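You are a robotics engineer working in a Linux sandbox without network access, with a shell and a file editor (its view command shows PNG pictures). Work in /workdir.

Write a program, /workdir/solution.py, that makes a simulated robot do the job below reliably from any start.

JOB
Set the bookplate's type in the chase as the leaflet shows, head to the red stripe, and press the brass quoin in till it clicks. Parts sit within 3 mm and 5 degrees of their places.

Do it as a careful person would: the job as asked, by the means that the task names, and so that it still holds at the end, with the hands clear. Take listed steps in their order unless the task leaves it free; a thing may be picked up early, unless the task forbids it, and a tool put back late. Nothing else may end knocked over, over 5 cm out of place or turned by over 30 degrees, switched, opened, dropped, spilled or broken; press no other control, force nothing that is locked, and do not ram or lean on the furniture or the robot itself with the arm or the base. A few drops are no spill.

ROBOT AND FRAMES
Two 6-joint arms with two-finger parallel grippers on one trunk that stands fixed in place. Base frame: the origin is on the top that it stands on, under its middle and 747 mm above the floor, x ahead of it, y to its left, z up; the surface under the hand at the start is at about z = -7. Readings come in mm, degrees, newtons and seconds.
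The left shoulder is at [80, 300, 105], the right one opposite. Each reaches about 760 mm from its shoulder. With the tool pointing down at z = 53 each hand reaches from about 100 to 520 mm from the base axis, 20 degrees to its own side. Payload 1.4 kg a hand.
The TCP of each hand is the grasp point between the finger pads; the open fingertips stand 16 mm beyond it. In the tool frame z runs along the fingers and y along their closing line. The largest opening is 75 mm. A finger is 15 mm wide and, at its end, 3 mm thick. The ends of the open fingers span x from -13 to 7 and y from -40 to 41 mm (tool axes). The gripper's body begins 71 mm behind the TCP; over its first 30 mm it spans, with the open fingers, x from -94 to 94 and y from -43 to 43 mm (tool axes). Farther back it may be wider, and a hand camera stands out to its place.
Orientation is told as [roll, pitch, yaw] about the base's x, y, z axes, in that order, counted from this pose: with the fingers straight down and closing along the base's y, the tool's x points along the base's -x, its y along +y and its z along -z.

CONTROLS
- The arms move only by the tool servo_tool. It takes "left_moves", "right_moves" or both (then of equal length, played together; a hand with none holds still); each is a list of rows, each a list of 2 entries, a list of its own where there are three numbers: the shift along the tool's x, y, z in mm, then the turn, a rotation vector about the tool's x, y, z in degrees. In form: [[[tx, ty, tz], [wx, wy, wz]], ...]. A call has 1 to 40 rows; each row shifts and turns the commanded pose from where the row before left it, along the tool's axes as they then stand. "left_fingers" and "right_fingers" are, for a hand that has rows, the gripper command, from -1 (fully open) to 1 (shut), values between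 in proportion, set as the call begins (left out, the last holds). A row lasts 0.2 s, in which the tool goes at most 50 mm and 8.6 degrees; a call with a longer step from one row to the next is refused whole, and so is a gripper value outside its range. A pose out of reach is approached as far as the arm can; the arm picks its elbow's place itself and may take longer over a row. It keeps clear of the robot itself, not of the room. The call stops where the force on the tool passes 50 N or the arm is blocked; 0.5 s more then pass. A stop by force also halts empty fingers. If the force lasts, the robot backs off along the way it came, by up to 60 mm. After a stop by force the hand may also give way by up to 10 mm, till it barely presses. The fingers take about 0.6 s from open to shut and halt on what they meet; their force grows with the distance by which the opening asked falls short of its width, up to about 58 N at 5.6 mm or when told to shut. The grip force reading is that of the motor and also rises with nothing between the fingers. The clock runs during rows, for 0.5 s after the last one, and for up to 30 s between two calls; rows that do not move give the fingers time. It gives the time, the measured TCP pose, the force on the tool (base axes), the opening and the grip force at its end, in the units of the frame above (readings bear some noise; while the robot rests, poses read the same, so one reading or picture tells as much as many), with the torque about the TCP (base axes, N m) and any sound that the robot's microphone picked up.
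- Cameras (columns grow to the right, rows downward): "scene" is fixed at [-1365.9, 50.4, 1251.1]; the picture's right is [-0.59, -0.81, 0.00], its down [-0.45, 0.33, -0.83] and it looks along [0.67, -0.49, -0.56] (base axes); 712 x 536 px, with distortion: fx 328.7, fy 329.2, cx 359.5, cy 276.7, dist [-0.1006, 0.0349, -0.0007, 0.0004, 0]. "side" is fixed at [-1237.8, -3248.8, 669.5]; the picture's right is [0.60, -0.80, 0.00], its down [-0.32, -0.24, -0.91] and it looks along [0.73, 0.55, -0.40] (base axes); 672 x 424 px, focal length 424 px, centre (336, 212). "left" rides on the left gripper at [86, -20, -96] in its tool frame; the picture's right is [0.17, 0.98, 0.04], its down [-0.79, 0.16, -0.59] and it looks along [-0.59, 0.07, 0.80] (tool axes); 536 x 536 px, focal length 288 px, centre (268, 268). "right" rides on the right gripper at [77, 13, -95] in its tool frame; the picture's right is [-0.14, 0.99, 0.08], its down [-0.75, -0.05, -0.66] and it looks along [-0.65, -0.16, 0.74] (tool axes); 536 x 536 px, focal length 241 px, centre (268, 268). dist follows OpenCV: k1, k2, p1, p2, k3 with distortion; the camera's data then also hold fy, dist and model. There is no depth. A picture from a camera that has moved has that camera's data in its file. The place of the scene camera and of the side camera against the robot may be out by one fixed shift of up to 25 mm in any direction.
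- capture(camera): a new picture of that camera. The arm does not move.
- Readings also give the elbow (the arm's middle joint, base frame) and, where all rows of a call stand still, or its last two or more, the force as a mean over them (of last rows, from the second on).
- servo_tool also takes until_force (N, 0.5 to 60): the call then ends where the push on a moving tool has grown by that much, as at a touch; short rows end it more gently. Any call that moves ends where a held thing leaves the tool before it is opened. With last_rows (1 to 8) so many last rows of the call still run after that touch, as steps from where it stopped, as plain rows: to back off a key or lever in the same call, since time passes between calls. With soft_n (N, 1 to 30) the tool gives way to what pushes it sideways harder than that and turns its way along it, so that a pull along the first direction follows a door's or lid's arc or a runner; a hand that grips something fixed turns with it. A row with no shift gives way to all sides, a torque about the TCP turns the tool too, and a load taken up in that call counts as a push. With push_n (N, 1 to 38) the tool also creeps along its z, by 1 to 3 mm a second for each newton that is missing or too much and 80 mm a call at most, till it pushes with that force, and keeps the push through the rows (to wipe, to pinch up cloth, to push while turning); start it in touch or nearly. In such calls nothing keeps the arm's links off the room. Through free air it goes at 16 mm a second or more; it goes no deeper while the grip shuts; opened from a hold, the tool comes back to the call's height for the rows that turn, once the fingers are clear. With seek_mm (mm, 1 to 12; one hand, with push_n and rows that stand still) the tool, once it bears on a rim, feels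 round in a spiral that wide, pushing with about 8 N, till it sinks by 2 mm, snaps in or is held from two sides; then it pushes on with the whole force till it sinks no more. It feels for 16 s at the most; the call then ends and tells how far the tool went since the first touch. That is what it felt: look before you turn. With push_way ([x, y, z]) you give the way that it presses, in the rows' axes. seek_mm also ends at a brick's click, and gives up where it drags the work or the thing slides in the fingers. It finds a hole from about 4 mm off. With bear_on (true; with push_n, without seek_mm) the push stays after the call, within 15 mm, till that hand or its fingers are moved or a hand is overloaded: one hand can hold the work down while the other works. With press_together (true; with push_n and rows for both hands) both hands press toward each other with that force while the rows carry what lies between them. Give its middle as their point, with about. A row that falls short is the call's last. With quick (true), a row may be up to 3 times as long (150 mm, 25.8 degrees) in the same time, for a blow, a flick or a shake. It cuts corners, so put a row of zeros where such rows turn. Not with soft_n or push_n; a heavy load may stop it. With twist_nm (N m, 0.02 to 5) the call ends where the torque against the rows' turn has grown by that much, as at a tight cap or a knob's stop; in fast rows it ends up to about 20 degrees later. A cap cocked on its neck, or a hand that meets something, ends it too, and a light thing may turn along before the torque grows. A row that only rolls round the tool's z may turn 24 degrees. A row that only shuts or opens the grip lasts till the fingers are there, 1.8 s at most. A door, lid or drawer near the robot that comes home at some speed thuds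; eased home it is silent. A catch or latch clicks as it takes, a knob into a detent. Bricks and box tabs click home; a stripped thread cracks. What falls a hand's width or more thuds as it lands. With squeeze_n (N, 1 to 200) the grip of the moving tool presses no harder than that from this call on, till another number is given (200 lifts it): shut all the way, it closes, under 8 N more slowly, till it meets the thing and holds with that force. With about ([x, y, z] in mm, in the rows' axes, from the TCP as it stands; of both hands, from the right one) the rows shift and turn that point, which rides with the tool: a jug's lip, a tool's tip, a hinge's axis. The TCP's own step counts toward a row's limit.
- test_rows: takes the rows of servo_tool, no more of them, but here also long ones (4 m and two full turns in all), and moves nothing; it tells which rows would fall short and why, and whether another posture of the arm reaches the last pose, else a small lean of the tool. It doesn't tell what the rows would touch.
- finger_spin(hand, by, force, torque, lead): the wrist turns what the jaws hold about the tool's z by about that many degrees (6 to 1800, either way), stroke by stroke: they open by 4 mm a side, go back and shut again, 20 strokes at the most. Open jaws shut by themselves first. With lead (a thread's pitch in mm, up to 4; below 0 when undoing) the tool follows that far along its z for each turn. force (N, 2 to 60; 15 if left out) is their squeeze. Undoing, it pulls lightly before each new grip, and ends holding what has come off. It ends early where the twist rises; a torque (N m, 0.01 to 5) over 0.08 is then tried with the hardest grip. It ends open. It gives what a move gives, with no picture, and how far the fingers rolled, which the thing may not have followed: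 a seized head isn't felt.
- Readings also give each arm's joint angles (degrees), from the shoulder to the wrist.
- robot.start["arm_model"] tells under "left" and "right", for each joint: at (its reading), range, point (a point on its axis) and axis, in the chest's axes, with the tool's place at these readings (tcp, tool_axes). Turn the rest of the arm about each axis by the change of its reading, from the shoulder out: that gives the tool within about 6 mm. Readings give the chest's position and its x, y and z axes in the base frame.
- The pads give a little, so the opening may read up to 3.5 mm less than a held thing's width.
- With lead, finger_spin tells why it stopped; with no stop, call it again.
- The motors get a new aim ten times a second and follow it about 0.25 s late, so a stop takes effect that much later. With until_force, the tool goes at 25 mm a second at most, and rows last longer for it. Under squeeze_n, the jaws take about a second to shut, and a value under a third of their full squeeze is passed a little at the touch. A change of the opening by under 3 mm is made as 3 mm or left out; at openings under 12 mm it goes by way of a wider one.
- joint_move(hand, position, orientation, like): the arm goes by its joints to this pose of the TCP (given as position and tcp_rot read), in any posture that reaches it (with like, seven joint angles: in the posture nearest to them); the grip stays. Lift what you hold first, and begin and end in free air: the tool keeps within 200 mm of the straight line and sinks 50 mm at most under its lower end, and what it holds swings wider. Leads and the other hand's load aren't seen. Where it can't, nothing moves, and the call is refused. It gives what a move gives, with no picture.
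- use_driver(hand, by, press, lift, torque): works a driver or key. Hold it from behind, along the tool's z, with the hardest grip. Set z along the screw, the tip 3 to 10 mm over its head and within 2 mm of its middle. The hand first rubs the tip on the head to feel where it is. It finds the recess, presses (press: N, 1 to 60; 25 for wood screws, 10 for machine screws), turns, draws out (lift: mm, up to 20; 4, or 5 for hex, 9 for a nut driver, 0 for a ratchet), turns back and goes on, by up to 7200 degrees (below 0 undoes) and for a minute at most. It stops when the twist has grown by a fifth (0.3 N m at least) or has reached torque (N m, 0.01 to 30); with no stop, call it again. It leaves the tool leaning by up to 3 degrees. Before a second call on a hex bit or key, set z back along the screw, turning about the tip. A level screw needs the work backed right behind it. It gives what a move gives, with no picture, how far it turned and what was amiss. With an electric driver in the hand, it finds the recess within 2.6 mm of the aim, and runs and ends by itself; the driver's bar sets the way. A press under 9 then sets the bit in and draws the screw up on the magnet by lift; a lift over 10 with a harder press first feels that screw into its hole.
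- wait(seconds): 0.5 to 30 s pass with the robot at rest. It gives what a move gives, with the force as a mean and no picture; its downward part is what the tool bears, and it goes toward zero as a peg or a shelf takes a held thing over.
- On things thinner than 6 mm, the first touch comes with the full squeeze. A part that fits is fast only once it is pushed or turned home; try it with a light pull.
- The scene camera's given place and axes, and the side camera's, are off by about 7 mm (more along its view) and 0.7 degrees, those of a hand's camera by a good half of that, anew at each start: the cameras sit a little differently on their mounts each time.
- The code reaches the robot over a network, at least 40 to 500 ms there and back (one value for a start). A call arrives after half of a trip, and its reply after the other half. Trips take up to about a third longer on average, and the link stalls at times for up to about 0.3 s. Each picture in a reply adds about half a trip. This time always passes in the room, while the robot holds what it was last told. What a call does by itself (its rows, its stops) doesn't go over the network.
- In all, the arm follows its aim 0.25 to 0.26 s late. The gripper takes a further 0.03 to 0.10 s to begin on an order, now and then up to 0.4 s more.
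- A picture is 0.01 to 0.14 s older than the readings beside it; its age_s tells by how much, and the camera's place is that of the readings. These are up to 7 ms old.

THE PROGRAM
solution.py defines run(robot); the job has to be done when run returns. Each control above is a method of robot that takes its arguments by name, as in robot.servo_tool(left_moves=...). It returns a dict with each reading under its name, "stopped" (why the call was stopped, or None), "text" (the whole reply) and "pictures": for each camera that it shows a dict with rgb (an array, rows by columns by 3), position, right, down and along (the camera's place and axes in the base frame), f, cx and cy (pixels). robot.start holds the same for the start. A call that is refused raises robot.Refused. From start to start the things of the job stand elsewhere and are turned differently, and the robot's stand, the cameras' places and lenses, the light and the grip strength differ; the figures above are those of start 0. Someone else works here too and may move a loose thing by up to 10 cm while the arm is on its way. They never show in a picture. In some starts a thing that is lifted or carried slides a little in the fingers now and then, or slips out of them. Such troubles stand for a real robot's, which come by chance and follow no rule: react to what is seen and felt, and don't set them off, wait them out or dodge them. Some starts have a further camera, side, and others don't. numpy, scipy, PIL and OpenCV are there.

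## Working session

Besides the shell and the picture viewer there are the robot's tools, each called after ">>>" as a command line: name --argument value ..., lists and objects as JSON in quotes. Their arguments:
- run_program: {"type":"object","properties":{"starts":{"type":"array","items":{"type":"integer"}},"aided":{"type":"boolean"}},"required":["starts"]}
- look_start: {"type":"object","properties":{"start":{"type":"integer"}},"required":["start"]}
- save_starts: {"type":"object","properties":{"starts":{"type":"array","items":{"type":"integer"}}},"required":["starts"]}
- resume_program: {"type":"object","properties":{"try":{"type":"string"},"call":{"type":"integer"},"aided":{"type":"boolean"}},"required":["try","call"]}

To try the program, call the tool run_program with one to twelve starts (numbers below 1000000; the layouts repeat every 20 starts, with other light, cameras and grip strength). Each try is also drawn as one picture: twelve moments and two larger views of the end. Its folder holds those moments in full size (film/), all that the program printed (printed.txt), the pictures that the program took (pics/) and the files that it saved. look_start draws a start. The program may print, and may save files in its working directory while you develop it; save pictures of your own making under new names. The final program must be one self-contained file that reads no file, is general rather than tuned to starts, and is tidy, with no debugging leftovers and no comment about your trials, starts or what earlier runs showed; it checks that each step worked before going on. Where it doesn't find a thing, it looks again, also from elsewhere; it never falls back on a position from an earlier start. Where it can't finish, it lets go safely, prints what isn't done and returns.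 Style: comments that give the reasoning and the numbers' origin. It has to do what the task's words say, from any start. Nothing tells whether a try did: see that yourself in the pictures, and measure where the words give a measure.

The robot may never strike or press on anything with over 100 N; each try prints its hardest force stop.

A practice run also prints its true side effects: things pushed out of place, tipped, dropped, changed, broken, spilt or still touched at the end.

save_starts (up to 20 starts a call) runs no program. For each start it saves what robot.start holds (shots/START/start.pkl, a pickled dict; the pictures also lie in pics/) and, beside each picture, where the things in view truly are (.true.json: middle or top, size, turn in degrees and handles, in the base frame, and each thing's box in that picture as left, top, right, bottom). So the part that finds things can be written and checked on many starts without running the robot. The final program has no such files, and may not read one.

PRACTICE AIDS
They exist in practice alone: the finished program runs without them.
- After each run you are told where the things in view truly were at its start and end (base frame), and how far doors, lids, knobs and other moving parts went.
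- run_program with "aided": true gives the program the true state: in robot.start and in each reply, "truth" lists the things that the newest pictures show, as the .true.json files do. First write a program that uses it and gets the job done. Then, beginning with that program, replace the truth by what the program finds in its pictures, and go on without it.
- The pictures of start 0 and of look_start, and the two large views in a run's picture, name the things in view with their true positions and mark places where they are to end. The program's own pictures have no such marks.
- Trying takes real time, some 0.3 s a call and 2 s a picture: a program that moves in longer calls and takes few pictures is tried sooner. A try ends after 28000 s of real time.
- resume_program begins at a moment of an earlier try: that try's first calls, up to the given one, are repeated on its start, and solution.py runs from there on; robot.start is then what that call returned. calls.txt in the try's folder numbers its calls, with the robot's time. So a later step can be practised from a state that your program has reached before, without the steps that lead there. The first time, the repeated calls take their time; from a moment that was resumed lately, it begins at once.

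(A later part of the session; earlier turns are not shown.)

```bash
cd /workdir && cat dev/src/70_find.py dev/src/60_parts.py
```

```text
# ======================================================================================
# Finding things in pictures
# ======================================================================================

BENCH = np.array([[-60.0, -580.0], [720.0, 660.0]])  # the corners of what the arms can reach


def around(point, radius):
    return np.asarray(point)[:2] + [[-radius], [radius]]


def level_grid(area, step, height):
    x, y = np.mgrid[area[0, 0]:area[1, 0]:step, area[0, 1]:area[1, 1]:step]
    return np.dstack([x, y, 0 * x + height])


def best_views(views, points, count):
    """The views that show the points best: most of them, large, and from above."""
    def worth(view):
        return view.shows(points).mean() ** 4 * view.eye[2] / norm(view.eye - points.mean(0)) ** 3

    return sorted((view for view in views if view.shows(points).mean() > 0.3), key=worth)[:-count - 1:-1]


def fit_lying(views, shape, guess, others=(), reach=4.0):
    """Fit something that lies on a level surface: it can only slide and turn about the upright."""
    upright = abs(guess[2, :3]) > 0.7
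    return fit_edges(views, shape, guess, np.r_[3.0 * ~upright, 4.0 * upright, 0], reach, others)


def refit_lying(views, shape, guess, mm, degrees, others=()):
    """As fit_lying, from a guess that may be out by so much."""
    upright = abs(guess[2, :3]) > 0.7
    guess = search_edges(views, shape, guess, np.r_[mm * ~upright, degrees * upright], others)
    return fit_lying(views, shape, guess, others, reach=3)


def outline_candidates(views, shape, rest, area, floor, count, allowed=lambda point: True):
    """Poses at which the top edges of a shape, lying as `rest`, match the views' edges best.
    All views are laid onto the level of that top, where only edges of that height agree."""
    middles, halves = carry(rest, shape.pieces[:, 0]), shape.pieces[:, 1] @ rest[:3, :3].T
    top = middles[:, 2] > middles[:, 2].max() - 1.1
    middles, halves, height = middles[top, :2] @ [1, 1j], halves[top, :2] @ [1, 1j], middles[top, 2].mean()
    step = 2.0 if np.ptp(area, axis=0).max() > 400 else 1.0
    points = level_grid(area, step, floor + height)
    edges, weights = np.zeros(points.shape[:2]), 1e-6
    for view in views if step > 1 else best_views(views, points[::8, ::8].reshape(-1, 3), 5):
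        weight = cv2.erode(view.shows(points).astype(np.float32), np.ones((5, 5))) * sharpness(view, points)
        field = edge_field(sample(view.rgb, view.project(points)), 0.7, 0.06)
        edges, weights = edges + weight * (field @ np.complex64([1, -1j])), weights + weight
    size = [fft.next_fast_len(n) for n in points.shape[:2]]
    spectrum = fft.fft2(ndimage.gaussian_filter(np.complex64(edges / weights), 0.6), size)
    dots = (middles[:, None] + halves[:, None] * [-0.67, 0, 0.67]).ravel() / step
    twice = np.repeat(halves**2 / abs(halves), 3)
    best, best_yaw = np.zeros(size), np.zeros(size)
    for yaw in np.arange(0, 360, 3 if abs(middles).max() > 40 else 6):
        spin, pattern = np.exp(1j * np.radians(yaw)), np.zeros(size, np.complex64)
        at = np.round(dots * spin)
        np.add.at(pattern, (at.real.astype(int), at.imag.astype(int)), twice * spin**2)
        match = fft.ifft2(spectrum * fft.fft2(pattern).conj()).real
        best_yaw[match > best] = yaw
        best = np.maximum(best, match)
    peaks = np.argwhere((best == ndimage.maximum_filter(best, int(16 / step))) & (best > 0))
    spots = area[0] + step * peaks[np.argsort(-best[tuple(peaks.T)])]
    spots = itertools.islice((spot for spot in spots if allowed(np.r_[spot, floor + 8])), count)
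    return [flat(*spot, floor, best_yaw[tuple(np.int32((spot - area[0]) / step + 0.5))]) @ rest for spot in spots]


def hue_at(views, points):
    """The hue of these points against the mat's, as the best views of them have it."""
    found = [hue(sample(view.rgb, view.project(points)[None]))[0][view.shows(points)] - view.tint
             for view in best_views(views, points, 3)]
    return np.concatenate(found).mean(0) if found else np.zeros(2)


def find_chase(views, area=BENCH, scales=(0.94, 1.0, 1.06)):
    found = []
    for scale in scales:
        model = Chase(scale=scale)
        guesses = outline_candidates(views, model.shape, np.eye(4), area, 0.0, 2)
        for guess in guesses + [guess @ turn(2, 180) for guess in guesses]:
            shown = best_views(views, carry(guess, model.shape.pieces[:, 0]), 6)
            fit = fit_edges(shown, model.shape, guess, [3, 3, 0, 0, 0, 3, 0.03], reach=6)
            chase = Chase(fit.pose, scale * fit.size)
            if hue_at(views, carry(chase.pose, (chase.stripe + chase.stripe.mean(0)) / 2))[0] > 0.2:
                found.append((fit.score, chase))
    score, chase = max(found, key=lambda pair: pair[0], default=(0, None))
    if score < 0.45:
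        raise Trouble("the chase was not found")
    return chase


def face_match(view, kind, pose, others=()):
    """How like its letter a block's face looks (a correlation; 0 if it is hidden or turned away)."""
    points, expected = kind.face(round(np.clip(0.9 * norm(view.eye - pose[:3, 3]) / view.focal, 0.5, 1.5), 1))
    points = carry(pose, points)
    seen = view.shows(points)
    for shape, place in others:
        seen &= ~hidden_by(shape.boxes, place, points.reshape(-1, 3), view.eye).reshape(seen.shape)
    if seen.mean() < 0.4 or (view.eye - points[0, 0]) @ pose[:3, 2] < 0.2 * norm(view.eye - points[0, 0]):
        return 0.0
    found, expected = sample(view.yellow, view.project(points))[seen], expected[seen]
    faint = 0.05 * found.mean() + 1  # a pattern as faint as the mat's ruling does not count
    return float(np.cov(found, expected)[0, 1] / (np.hypot(found.std(), faint) * expected.std() + 1e-6))


def read_block(view, kinds, spot, radius, floor=0.0, others=()):
    """The upright block near a spot, as the kind and pose that match best."""
    step = round(np.clip(norm(view.eye - spot) / view.focal, 0.8, 1.3), 1)
    half = int((radius + 22) / step)
    x, y = np.meshgrid(*[(np.arange(-half, half) + 0.5) * step] * 2)
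    patch = np.dstack([x, y, 0 * x + kinds[0].size[2] - 1])
    image = cv2.GaussianBlur(view.yellow, (0, 0), 0.5)
    guesses = []
    for yaw in range(0, 360, 8):
        frame = flat(*spot[:2], floor, yaw)
        picture = sample(image, view.project(carry(frame, patch)))
        for kind in kinds:
            match = cv2.matchTemplate(picture, kind.face(step)[1], cv2.TM_CCOEFF_NORMED)
            offsets = (np.dstack(np.indices(match.shape)[::-1]) - np.array(match.shape[::-1]) // 2) * step
            peak = np.unravel_index(np.where(norm(offsets) <= radius, match, -1).argmax(), match.shape)
            guesses.append(Thing(kind, frame @ shift(*offsets[peak]), match[peak]))
    tried = []
    for guess in sorted(guesses, key=lambda thing: -thing.score):
        if len(tried) < 5 and not any(t.kind is guess.kind and apart(t.pose, guess.pose)[1] < 20 for t in tried):
            pose = fit_lying([view], guess.shape, guess.pose, others, reach=3).pose
            tried.append(Thing(guess.kind, pose, face_match(view, guess.kind, pose, others)))
    return max(tried, key=lambda thing: thing.score)


def contrast(view):
    """How much the brightness changes round each pixel: a letter stands out even on the wooden bench."""
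    return cv2.morphologyEx(np.log(np.float32(view.rgb[..., 1]) + 20), cv2.MORPH_GRADIENT, np.ones((5, 5)))


def patches(views, area, feature, known):
    """The middles of the patches of about a block's size in which a feature stands out, the clearest
    first. The `known` things (shape, pose) are blotted out."""
    def blotted(view):
        image = feature(view)
        for shape, pose in known:
            points = carry(pose, shape.pieces[:, 0])
            if view.shows(points).any():
                hull = cv2.convexHull(np.int32(view.project(points)))
                cv2.polylines(cv2.fillConvexPoly(image, hull, 0), [hull], True, 0, 7)
        return image

    points = level_grid(area, 3.0, 15.0)
    level = np.float32(from_above(views, points, blotted) + 0 * points[..., 0])
    # Whatever goes on for 90 mm in some direction is the ground, not a block.
    rods = [cv2.line(np.zeros((31, 31), np.uint8), *np.int32(15.5 + np.outer([15, -15], way[:2, 0])), 1)
            for way in turn(2, np.arange(0, 180, 10))]
    level -= np.max([cv2.morphologyEx(level, cv2.MORPH_OPEN, rod) for rod in rods], axis=0)
    level = cv2.GaussianBlur(level, (0, 0), 3.5)
    peaks = (level == ndimage.maximum_filter(level, 7)) & (level > 0.06)
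    return points[peaks][np.argsort(-level[peaks])]


def best_way(views, kind, guess, others):
    """A lying part, fitted by its body's edges from a guess and from that guess's half turns.
    Where a block's face is in view, its letter has to bear the pose out."""
    found = []
    for pose in kind.half_turns(guess):
        fit = fit_lying(views, kind.body, pose, others)
        faces = [match - 0.4 for view in views if kind.ink and (match := face_match(view, kind, fit.pose, others))]
        score = fit.score * fit.count / (fit.count + 15) + 0.3 * np.mean(faces or 0)
        found.append(Thing(kind, fit.pose, score + 0.02 * (pose is guess)))
        if fit.score < 0.3 and kind.ink:
            break
    return max(found, key=lambda thing: thing.score)


def find_plain(views, kind, area, floor, others, allowed):
    """Likely poses of a part that lies on a level, any way up."""
    count = int(np.clip(np.ptp(area, axis=0).max() / 40, 2, 25))
    return [best_way(best_views(views, carry(guess, corners(*kind.bounds)), 4), kind, guess, others)
            for rest in kind.rests() for guess in outline_candidates(views, kind.body, rest, area, floor, count, allowed)]


# ======================================================================================
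# The parts. All sizes were measured by fitting these models to pictures of the things,
# and hold for a chase of 188 mm; the whole set scales with the chase.
# A part's axes, and the chase's: x along the line, y to the head, z up from its underside.
# ======================================================================================

BLOCK_LENGTH, BLOCK_HEIGHT, INK_HEIGHT = 34.2, 21.55, 23.5
# Each block's width and the outline of its mirrored letter (ink to the right of the way;
# holes after a bar). F and P are not in the bookplate; they are known so as to be left alone.
BLOCKS = {
    "star": (37.5, "0,17.1 2.2,5.2 8.7,8.7 5.2,2.2 17.2,0 5.2,-2.2 8.7,-8.7 2.2,-5.2 0,-17.1 -2.2,-5.2 "
                   "-8.7,-8.7 -5.2,-2.2 -17.2,0 -5.2,2.2 -8.7,8.7 -2.2,5.2"),
    "E": (24.1, "-10.5,15 10.4,15 10.3,8.4 8.1,8.4 8.1,-8.4 10.3,-8.4 10.4,-15 -10.4,-15 -10.4,-2.2 -5.6,-2.2 "
                "-5.1,-8.5 0.5,-8.6 0.5,-3.1 -3.5,-3.1 -3.5,3.6 0.5,3.6 0.5,8.6 -5.1,8.5 -5.6,3.1 -10.5,3.1"),
    "X": (27.1, "-10.9,15 -2.6,15 -2.6,8.7 -3.6,8.6 -1.9,4.1 0.6,8.6 -0.3,8.5 -0.4,15 11.4,15 11.3,8.4 9.5,8.4 "
                "4.9,1.1 10.1,-8.5 11.8,-8.4 11.9,-15 2.8,-15 2.9,-8.7 4.7,-8.6 2.1,-3.2 -1.1,-8.7 0.6,-8.8 "
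                "0.7,-15 -12,-15 -11.8,-8.5 -10.1,-8.4 -4.7,0.3 -9,8.4 -10.8,8.4"),
    "L": (22.6, "-3.1,15 9.6,15 9.4,8.5 7.5,8.5 7.5,-8.4 9.4,-8.4 9.6,-15 -9.6,-15 -9.6,-1.5 -5.1,-1.5 "
                "-4.5,-8.5 0,-8.5 0,8.5 -3,8.5"),
    "I": (14.1, "-5.5,15 5.5,15 5.4,8.4 3.4,8.4 3.4,-8.4 5.4,-8.4 5.5,-15 -5.5,-15 -5.4,-8.4 -3.4,-8.4 "
                "-3.4,8.4 -5.4,8.4"),
    "B": (25.6, "11.2,15 11,8.4 8.9,8.4 8.9,-8.5 11,-8.5 11.2,-15 -3.1,-15 -7.7,-13.9 -10.5,-10.7 -11.2,-6 "
                "-10.3,-2.1 -8.2,0.5 -10.1,3 -10.9,7 -10,11.2 -7.3,14 -3,15 "
                "| -1.7,8.6 -3.1,6.9 -3.1,4.8 -1.7,3.1 1.5,3 1.5,8.6 "
                "| -1.9,-2.5 -3.6,-4.3 -3.5,-6.8 -1.9,-8.6 1.5,-8.7 1.5,-2.4"),
    "R": (28.6, "12.7,15 12.6,8.5 10.3,8.5 10.3,-8.5 12.7,-8.5 12.8,-15 0.4,-15 0.5,-8.4 2.4,-8.4 2.4,-3 "
                "-0.5,-3.1 -1.6,-4.9 -1.9,-11 -3.3,-13.9 -6,-15 -12.8,-15 -12.7,-8.5 -10.1,-8.5 -9.6,-3.2 "
                "-7.8,0 -10.1,2.8 -11,7 -9.9,11.4 -6.9,14.1 -3.1,15 "
                "| -1,8.6 -2.6,6.9 -2.7,4.5 -1.2,2.6 2.4,2.4 2.4,8.7"),
    "S": (21.2, "-8.5,14.4 -5.1,14.3 -4.6,12.4 -1.5,14.4 2,15.1 5.9,13.8 8.2,10.8 9.2,6.5 8.8,1.9 6.9,-1.8 "
                "3.4,-3.7 -1.1,-5.2 -2.4,-7.3 -1.1,-9.6 2.1,-9 4.6,-5 8.9,-4.7 8.9,-14.4 5.5,-14.4 4.9,-12.4 "
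                "1.9,-14.4 -1.6,-15.1 -5.7,-14 -8.3,-10.8 -9.1,-6 -8.5,-1.2 -6.5,2.2 -2.8,4 1.2,5.5 2.4,7.5 "
                "1.2,9.5 -1.7,9 -4,5.4 -8.5,5"),
    "F": (20.0, "-8.3,15 8.3,15 8.3,8.3 6.4,8.3 6.4,-8.5 8.3,-8.5 8.3,-15 -2.8,-15 -2.8,-8.5 0.4,-8.5 0.4,-3.2 "
                "-2.6,-3.2 -2.6,3.5 0.4,3.5 0.4,8.4 -4.3,8.4 -4.3,2.4 -8.3,2.4"),
    "P": (30.0, "13.4,15 13.4,8.3 10.6,8.3 10.6,-8.5 13.4,-8.5 13.4,-15 -3.6,-15 -3.6,-8.5 1.5,-8.5 1.5,-4.2 "
                "-4.5,-3.8 -9.8,-1.8 -12.5,1.5 -13.3,5.7 -12.3,10 -9.3,13.3 -4,15 "
                "| -2,8.3 -4,6.5 -4,4.2 -2,2.4 1.6,2.1 1.6,8.5"),
}
# The forme as the leaflet shows it from above, stripe at the top, in the order of its steps.
FORME = [["star", "X", "E", "star"], ["reglet"], ["S", "I", "R", "B", "I", "L"], ["bar"], ["quoin"]]


def corners(low, high):
    return np.array(list(itertools.product(*zip(low, high))), float)


def centred(width, length, height, bottom=0.0):
    return np.array([[-width / 2, -length / 2, bottom], [width / 2, length / 2, height]])


class Kind:
    """A sort of part at this start's size: its edges with and without the letter, its bounds, and the
    box that it is held by."""

    def __init__(self, name, body, scale, ink=()):
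        shape = copy.deepcopy(body)
        top = (shape.pieces[:, 0, 2] > BLOCK_HEIGHT - 0.1) & bool(ink)
        shape.pieces[top, 4, :2] = shape.pieces[top, 2:4, :2].sum(1)  # a block's top is lighter than what is round it
        for outline in ink:
            for a, b in zip(outline, np.roll(outline, -1, axis=0)):
                # The letter's flanks are dark too, so on the near side its outline lies at their foot.
                inward = np.array([b[1] - a[1], a[0] - b[0], 0]) / norm(b - a)
                for height, facing in ((BLOCK_HEIGHT, -inward), (INK_HEIGHT, inward + [0, 0, 0.2])):
                    shape.line([*a, height], [*b, height], (facing, facing), inward, step=3)
        self.name, self.body, self.shape = name, body.scaled(scale), shape.scaled(scale)
        self.bounds = np.array([self.shape.pieces[:, 0].min(0), self.shape.pieces[:, 0].max(0)])
        self.size = self.bounds[1] - self.bounds[0]
        self.handle = self.shape.boxes[-1]
        self.ink = [outline * scale for outline in ink]
        self.either_way = name in ("star", "I", "reglet", "bar", "quoin")  # the same after a half turn

    def seated(self, pose):
        """Turned as in this pose, but centred over the origin and resting on z = 0."""
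        points = carry(pose, corners(*self.bounds))
        return shift(*-points.mean(0)[:2], -points[:, 2].min()) @ pose

    def rests(self):
        """The ways in which it can lie, upright first; the others are half turns of these."""
        return [self.seated(pose) for pose in (np.eye(4), turn(0, 90), turn(1, 90))[:3 if self.ink else 2]]

    def half_turns(self, pose):
        """This pose, and those with the same outline in which the letter or the tab points another way."""
        middle = shift(*self.body.boxes[0].mean(0))
        axes = (0, 1, 2) if self.ink else (1,) if self.name == "quoin" else ()
        poses = [pose] + [pose @ middle @ turn(axis, 180) @ inv(middle) for axis in axes]
        lowest = [carry(way, corners(*self.bounds))[:, 2].min() for way in poses]
        return [shift(z=lowest[0] - low) @ way for way, low in zip(poses, lowest)]

    @functools.cache
    def face(self, step):
        """Points over a block's top and a rim round it, and how light they should look."""
        half = np.ceil((self.size[:2] / 2 + 1.5) / step).astype(int)
        x, y = np.meshgrid(*((np.arange(-n, n) + 0.5) * step for n in half))
        fine = np.full((8 * len(x), 8 * len(x.T)), 0.3, np.float32)
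        for outlines, level in (([corners(*self.bounds)[[0, 2, 6, 4], :2]], 1), (self.ink, 0)):
            cv2.fillPoly(fine, [np.int32((outline / step + half) * 8) for outline in outlines], level)
        picture = cv2.resize(cv2.GaussianBlur(fine, (0, 0), 4), x.shape[::-1], interpolation=cv2.INTER_AREA)
        return np.dstack([x, y, 0 * x + self.size[2] - 1]), picture  # halfway up the letter


def make_block(name, scale):
    width, text = BLOCKS[name]
    ink = [np.array([point.split(",") for point in outline.split()], float) for outline in text.split("|")]
    return Kind(name, Shape().box(*centred(width, BLOCK_LENGTH, BLOCK_HEIGHT), step=3), scale, ink)


def make_kinds(scale):
    kinds = {name: make_block(name, scale) for name in BLOCKS}
    for name, thickness in (("reglet", 9.0), ("bar", 17.1)):
        kinds[name] = Kind(name, Shape().box(*centred(126.2, thickness, 20.1)), scale)
    # The quoin's body tapers over its lowest 5 mm; on it stands a tab to hold it by.
    quoin, profile = Shape(), np.array([[-6.1, 0], [-8.1, 5], [-8.1, 20.1], [8.1, 20.1], [8.1, 5], [6.1, 0]])
    sides = np.roll(profile, -1, axis=0) - profile
    normals = np.c_[np.zeros(6), -sides[:, 1], sides[:, 0]] / norm(sides)[:, None]
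    for i, (point, side) in enumerate(zip(profile, sides)):
        if i not in (1, 4):
            quoin.line([-35.1, *point], [35.1, *point], normals[[i - 1, i]])
        for end in (-1, 1):
            quoin.line([35.1 * end, *point], [35.1 * end, *point + side], (normals[i], (end, 0, 0)), step=3)
    quoin.solid(*centred(70.2, 16.2, 20.1, bottom=4)).box(*centred(28, 7.8, 34.2, bottom=20.1), step=3)
    kinds["quoin"] = Kind("quoin", quoin, scale)
    return kinds


class Chase:
    """A frame on a plate. At its foot two shoulders leave a pocket for the quoin."""

    def __init__(self, pose=np.eye(4), scale=1.0):
        self.pose, self.scale = pose, scale
        floor, rim, wall, head, shoulder, pocket = 11.15, 23.05, 64.1, 56.15, -44.0, 36.25
        self.floor, self.rim, self.wall, self.head, self.shoulder = scale * np.array([floor, rim, wall, head, shoulder])
        shape = Shape().box(*centred(187.6, 171.7, floor), step=6).box(*centred(171.3, 155.4, rim, floor), step=6)
        shape.boxes = shape.boxes[:1]
        right = np.array([[pocket, -head], [pocket, shoulder], [wall, shoulder], [wall, head]])
        inside = np.r_[right, right[::-1] * [-1, 1]]
        for a, b in zip(inside, np.roll(inside, -1, axis=0)):
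            inward = np.r_[a[1] - b[1], b[0] - a[0], 0] / norm(b - a)
            shape.line([*a, rim], [*b, rim], ((0, 0, 1), inward), step=5)
            shape.line([*a, floor], [*b, floor], (inward, inward), step=6)
        self.stripe = np.array([[-30.3, 60.85, rim], [30.3, 60.85, rim], [30.3, 73.4, rim], [-30.3, 73.4, rim]])
        for a, b in zip(self.stripe, np.roll(self.stripe, -1, axis=0)):
            shape.line(a, b)
        for sign, solid in itertools.product((-1, 1), ([[0, head, 0], [85.6, 77.7, rim]],
                                                       [[0, -head, 0], [85.6, -77.7, rim]],
                                                       [[wall, -head, 0], [85.6, head, rim]],
                                                       [[pocket, -head, 0], [wall, shoulder, rim]])):
            shape.solid(*np.sort(np.multiply(solid, [sign, 1, 1]), axis=0))
        self.shape, self.stripe = shape.scaled(scale), self.stripe * scale
        self.type_top = (floor + INK_HEIGHT) * scale

    def covers(self, point, margin=0.0):
        return (abs(carry(inv(self.pose), point)[..., :2]) < self.shape.boxes[0, 1, :2] + margin).all(-1)


class Thing:
    """A part as last seen, and how well the picture matched it."""

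    def __init__(self, kind, pose, score):
        self.kind, self.pose, self.score = kind, pose, score

    @property
    def shape(self):
        return self.kind.shape

    @property
    def middle(self):
        return carry(self.pose, self.kind.bounds.mean(0))

    @property
    def corners(self):
        return carry(self.pose, corners(*self.kind.bounds))

    def distance_to(self, points):
        local = carry(inv(self.pose), points)
        return norm(local - np.clip(local, *self.kind.bounds))
```

```bash
cd /workdir && cat dev/ed.py dev/build.py dev/dbg.py dev/o.sh dev/lib.py dev/t14.py
```

```text
import glob
def _f(key): return glob.glob(f'/workdir/dev/src/{key}*')[0]
def sub(key,old,new):
    p=_f(key);s=open(p).read();assert s.count(old)==1,(key,s.count(old),old[:60]);open(p,'w').write(s.replace(old,new))
def span(key,a,b,new):
    p=_f(key);s=open(p).read();assert s.count(a)==1,(key,s.count(a),a);i=s.index(a);j=s.index(b,i+1) if b else len(s);open(p,'w').write(s[:i]+new+s[j:])
import glob,sys
s=''.join(open(f).read() for f in sorted(glob.glob('/workdir/dev/src/*.py'))).rstrip()+'\n'
if len(sys.argv)==1: s=''.join(l for l in s.splitlines(True) if not l.rstrip().endswith('#D'))
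for f in sys.argv[1:]: s+='\n\n'+open('/workdir/dev/'+f).read()
open('/workdir/solution.py','w').write(s);compile(s,'s','exec');print(len(s.splitlines()),'lines')
import pickle,time,traceback
np.set_printoptions(precision=2,suppress=True,linewidth=200)
_OUT=open('out.txt','w');_T=[0.];_N=[0];_PICS=[]
def say(*a): print('%3d %5.0f'%(_N[0],_T[0]),*[np.round(x,2) if isinstance(x,(float,np.floating)) else x for x in a],file=_OUT,flush=True)
class Spy:
    def __init__(s,r): s.r=r;s.start=r.start;s.Refused=r.Refused;s.last=r.start
    def __getattr__(s,n):
        def f(**k):
            _N[0]+=1;o=getattr(s.r,n)(**k);_T[0]=o.get('time',_T[0])
            if n!='capture': s.last=o
            if o.get('truth'): s.truth=o['truth']
            return o
        return f
def overlay(view,items,name):
    z=2;im=cv2.resize(view.rgb[...,::-1],None,fx=z,fy=z,interpolation=cv2.INTER_CUBIC)
    for k,(sh,pose) in enumerate(items):
        P=visible_pieces(view,sh,pose,[it for j,it in enumerate(items) if j!=k])
        for a,b in zip(view.project(carry(pose,P[:,0]-.4*P[:,1])),view.project(carry(pose,P[:,0]+.4*P[:,1]))):
            cv2.line(im,tuple(np.int32(((a+.5)*z-.5)*16)),tuple(np.int32(((b+.5)*z-.5)*16)),(0,255,0),1,cv2.LINE_AA,4)
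    cv2.imwrite('v%03d%s.jpg'%(_N[0],name),im[::-1,::-1],[1,88])
_LAST=[None];_KF=open('looks.pkl','wb')
def keep(job,view,arm):
    K=job.stock;items=[('chase',K.chase.pose)]+[(t.kind.name,t.pose) for t in K.lying]
    pickle.dump(dict(n=_N[0],side=arm.side,pose=view.pose,mount=arm.mount,opening=view.opening,on_grid=view.on_grid,tint=view.tint,f=view.focal,c=view.centre,scale=K.chase.scale,items=items,lumps=list(K.lumps),values=arm.model.values,grid=arm.grid,joints=view.joints,
        held=(K.held.kind.name,K.held.pose) if K.held else None,png=cv2.imencode('.png',view.rgb)[1]),_KF);_KF.flush()
#!/bin/bash
# o.sh start [pattern]
d=$(ls -d /workdir/runs/*_start$1 | tail -1)
grep -E "${2:-.}" $d/out.txt | sed 's/  */ /g; s/\[ /[/g; s/ \]/]/g; s/-0\. /0 /g; s/\([0-9]\)\. /\1 /g' | cut -c1-220
import glob as _g, pickle, json, time, sys
for _f in sorted(_g.glob('/workdir/dev/src/*.py')): exec(compile(open(_f).read(),_f,'exec'))
def say(*a): pass
def keep(*a): pass
np.set_printoptions(precision=2,suppress=True,linewidth=170)
def read_pose(r,h):
    a=r[h+'_tcp_rot'];return shift(*r[h+'_position'])@turn(2,a[2])@turn(1,a[1])@turn(0,a[0])@TOOL_DOWN
def draw(view,items,z=2,box=None):
    im=cv2.resize(view.rgb[...,::-1],None,fx=z,fy=z,interpolation=cv2.INTER_CUBIC)
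    for k,(sh,pose) in enumerate(items):
        P=visible_pieces(view,sh,pose,[it for j,it in enumerate(items) if j!=k])
        for a,b in zip(view.project(carry(pose,P[:,0]-.5*P[:,1])),view.project(carry(pose,P[:,0]+.5*P[:,1]))):
            cv2.line(im,tuple(np.int32(((a+.5)*z-.5)*16)),tuple(np.int32(((b+.5)*z-.5)*16)),(0,255,0),1,cv2.LINE_AA,4)
    if box is not None:
        c,r=box;c=np.clip(np.int32(c),r,536-r);im=im[(c[1]-r)*z:(c[1]+r)*z,(c[0]-r)*z:(c[0]+r)*z]
    return im[::-1,::-1].copy()
def sheet(ims,cols,name='m',labels=None):
    ims=[i.copy() for i in ims]
    if labels:
        for i,l in zip(ims,labels): cv2.putText(i,str(l),(3,14),0,.45,(0,0,0),3);cv2.putText(i,str(l),(3,14),0,.45,(0,255,255),1)
    H=max(i.shape[0] for i in ims);W=max(i.shape[1] for i in ims)
    ims=[cv2.copyMakeBorder(i,0,H-i.shape[0],0,W-i.shape[1],0) for i in ims]
    while len(ims)%cols: ims.append(ims[0]*0)
    cv2.imwrite('/workdir/pics/'+name+'.png',np.vstack([np.hstack(ims[i:i+cols]) for i in range(0,len(ims),cols)]))
def truth(s,run='010'):
    T={}
    for e in pickle.load(open(f'/workdir/runs/{run}_start{s}/log.pkl','rb')):
        t=e['truth'];t=t['things'] if isinstance(t,dict) else t
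        for x in t or []:
            if x['centre'][2]>-50 and not any(k[0]==x['name'] and norm(np.array(k[1])-x['centre'])<5 for k in T): T[x['name'],tuple(x['centre'])]=x
    return list(T.values())
def mosaic(V,z=20,res=1.5,box=(-50,700,-560,660)):
    X,Y=np.meshgrid(np.arange(box[1],box[0],-res),np.arange(box[3],box[2],-res),indexing='ij');P=np.dstack([X,Y,0*X+z]);best=np.zeros(X.shape);out=np.zeros(X.shape+(3,),np.uint8)
    for v in V:
        w=v.shows(P)*v.eye[2]/norm(P-v.eye)**3;m=w>best;out[m]=sample(v.rgb,v.project(P))[m];best[m]=w[m]
    return out[...,::-1].copy(),lambda p:(int((box[3]-p[1])/res),int((box[1]-p[0])/res))
def draw_truth(im,f,T):
    for t in T:
        if 'size' in t:
            c=carry(flat(*t['centre'],t['yaw']),np.array([[1,1,0],[1,-1,0],[-1,-1,0],[-1,1,0]])*t['size']/2);cv2.polylines(im,[np.array([f(p) for p in c])],True,(0,255,0),1)
class Fake: pass
def survey(s,run='010'):
    L=pickle.load(open(f'/workdir/runs/{run}_start{s}/log.pkl','rb'));R=Fake();R.start=dict(L[0]['r']);R.start['pictures']={e['h']:e['pic'] for e in (L[0],L[2])}
    arms=[Arm(R,h) for h in SIDE];S=[]
    for a in arms:
        V=[]
        for e in L:
            if e['h']==a.side and e['r'][a.side+'_opening']>70: a.take(e['r']);V.append(a.as_view(e['pic']))
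        S.append(V)
    calibrate(arms,S);return arms,S
STARTS=(101,102,103,104,106,110,112,115,116,117)
def bundle(make,P0,inst,spread,its=6,psd=3.):
    "inst: list of dict(views,pose,scale); fits shared params"
    K=list(P0);p=dict(P0);k=len(K);spread=np.maximum(spread,1e-4)
    for it in range(its):
        sh=make(p);H=np.zeros((k,k));G=np.zeros(k);dP=[]
        for n in K:
            q=dict(p);q[n]+=1e-5;dP.append(make(q).pieces[:,0]-sh.pieces[:,0])
        for c in inst:
            f=fit_edges(c['views'],sh.scaled(c['scale']),c['pose'],spread,reach=5 if it<2 else 3);c['pose']=f.pose;c['scale']*=f.size;c['fit']=f
            T=c['pose']@np.diag([c['scale']]*3+[1]);M=np.diag(np.r_[np.zeros(k),1/spread**2]);b=np.zeros(k+7)
            if 's0' in c: M[-1,-1]+=1/.0015**2;b[-1]-=(c['scale']/c['s0']-1)/.0015**2
            for v in c['views']:
                P=visible_pieces(v,sh,T)
                if not len(P): continue
                idx=[np.argmin(norm((sh.pieces-x).reshape(-1,15))) for x in P]
                m,nr,off,cl=edge_candidates(v,P,T,4);w=cl*np.exp(-.5*(off/(1.8 if it<2 else .7))**2);w/=w.sum(1,keepdims=True)+.25
                r=(w*off).sum(1)/(w.sum(1)+1e-9);w=w.sum(1)/.5**2
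                J=np.array([((v.project(carry(T,P[:,0]+d[idx]))-m)*nr).sum(1)*1e5 for d in dP]+[((v.project(carry(T@from_vector(u*1e-5),P[:,0]*(1+u[6]*1e-5)))-m)*nr).sum(1)*1e5 for u in np.eye(7)]).T
                M+=(J.T*w)@J;b+=J.T@(w*r)
            X=M[:k,k:]@inv(M[k:,k:]);H+=M[:k,:k]-X@M[k:,:k];G+=b[:k]-X@b[k:]
        pr=np.full(k,1/psd**2);d=np.linalg.solve(H+np.diag(pr),G-pr*np.array([p[n]-P0[n] for n in K]))
        for n,x in zip(K,d):p[n]+=x
    print({n:round(float(x),2) for n,x in p.items()},np.array([c['fit'].score for c in inst]));return p
def wide(views,sh,pose,r=15,a=3):
    P=[(v,visible_pieces(v,sh,pose)) for v in views];D=np.array(list(itertools.product(np.arange(-r,r+1.),np.arange(-r,r+1.),[0])));best=(-9e9,)
    F=[edge_field(v.rgb,1.,.04) for v in views]
    for y in np.arange(-a,a+1.):
        T=shift(*pose[:3,3])@turn(2,y)@shift(*-pose[:3,3])@pose;sc=0
        for (v,p),f in zip(P,F):
            if not len(p): continue
            m=carry(T,p[:,0]);t=v.project(carry(T,p[:,0]+p[:,1]))-v.project(m);an=2*np.arctan2(t[:,0],-t[:,1]);sc=sc+(sample(f,v.project(m+D[:,None]))*np.c_[np.cos(an),np.sin(an)]).sum((1,2))
        if np.max(sc)>best[0]: best=(np.max(sc),shift(*D[np.argmax(sc)])@T)
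    return best[1]
def looks(s,run=None):
    f=open(sorted(_g.glob(f'/workdir/runs/{run or "*"}_start{s}/looks.pkl'))[-1],'rb');L=[]
    while 1:
        try:L.append(pickle.load(f))
        except Exception: return L
def as_view(e,lines=False):
    v=View.__new__(View);v.rgb=cv2.imdecode(e['png'],1);v.focal=e['f'];v.centre=e['c'];v.size=np.array([536,536]);v.pose=e['pose'];v.tint=e['tint'];v.on_grid=e['on_grid'];v.opening=e['opening']
    v.open_sight=sight_past_hand(v,e['mount'],e['opening'])
    if lines: v.pieces,v.piece_hues=line_pieces(v.rgb)
    return v
@functools.cache
def shapes(scale): return {'chase':Chase(scale=scale).shape,**{n:k.shape for n,k in make_kinds(scale).items()}}
def items_of(e): return [(shapes(e['scale'])[n],p) for n,p in e['items']+([e['held']] if e['held'] else [])]
def restore(s,call=None,run=None,carve=True):
    "a Job with arms, room, stock as at a call of a debug run"
    L=[e for e in looks(s,run) if call is None or e['n']<=call];J=Job.__new__(Job);J.arms=[];J.shunned=[]
    for side in SIDE:
        e=[x for x in L if x['side']==side][-1];a=Arm.__new__(Arm);a.side=side;a.model=ArmModel(side);a.model.values=e['values'];a.mount=e['mount'];a.grid=e['grid'];a.joints=e['joints'];a.fix=np.eye(4);a.aim=a.read=forward(side,a.joints);a.opening=e['opening'];J.arms.append(a)
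    e=L[-1];J.arm=J.arms[e['side']=='right'];J.room=None
    if carve:
        J.room=Room([as_view(x,True) for x in L[:18] if x['on_grid']],e['grid'])
        for x in L[18:]:
            if x['on_grid'] and not any(max(np.divide(apart(x['pose'],p),(60,20)))<1 for p in J.room.cameras): J.room.take_in(as_view(x,True))
    fc,an=globals()['find_chase'],Stock.add_new
    globals()['find_chase']=lambda v:Chase(e['items'][0][1],e['scale']);Stock.add_new=lambda *a:None
    K=J.stock=Stock([]);globals()['find_chase']=fc;Stock.add_new=an;K.lumps=e['lumps']
    for n,p in e['items'][1:]:
        t=Thing(K.kinds[n],p,.9);sl=[x for x in K.slots if not x.thing and x.kind is t.kind and (abs(K.offset(x,p))<[8,14,4,9,9,15]).all()]
        if sl: sl[0].thing=t
        else: K.loose.append(t)
    J.L=L;return J
def loose(J,name): return [t for t in J.stock.loose if t.kind.name==name][0]
from lib import *
import lib
lib.say=print
for s in (115,116,107,103):
    lib.say=lambda *a:0
    J=restore(s,34);K=J.stock;out=[]
    for t in K.loose:
        sl=[x for x in K.slots if x.kind is t.kind]
        if not sl: continue
        lib.say=lambda *a:out.append('%s %s %.1f/%.1f'%(a[1],a[2][0],a[5],a[3]) if a[0]=='plan' else '(shove %.1f)'%a[2])
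        try: J.planner(t).next_step(t,K.chase.pose@shift(*sl[0].place),False)
        except Trouble as e: out.append(str(e))
    print(s,', '.join(out))
```

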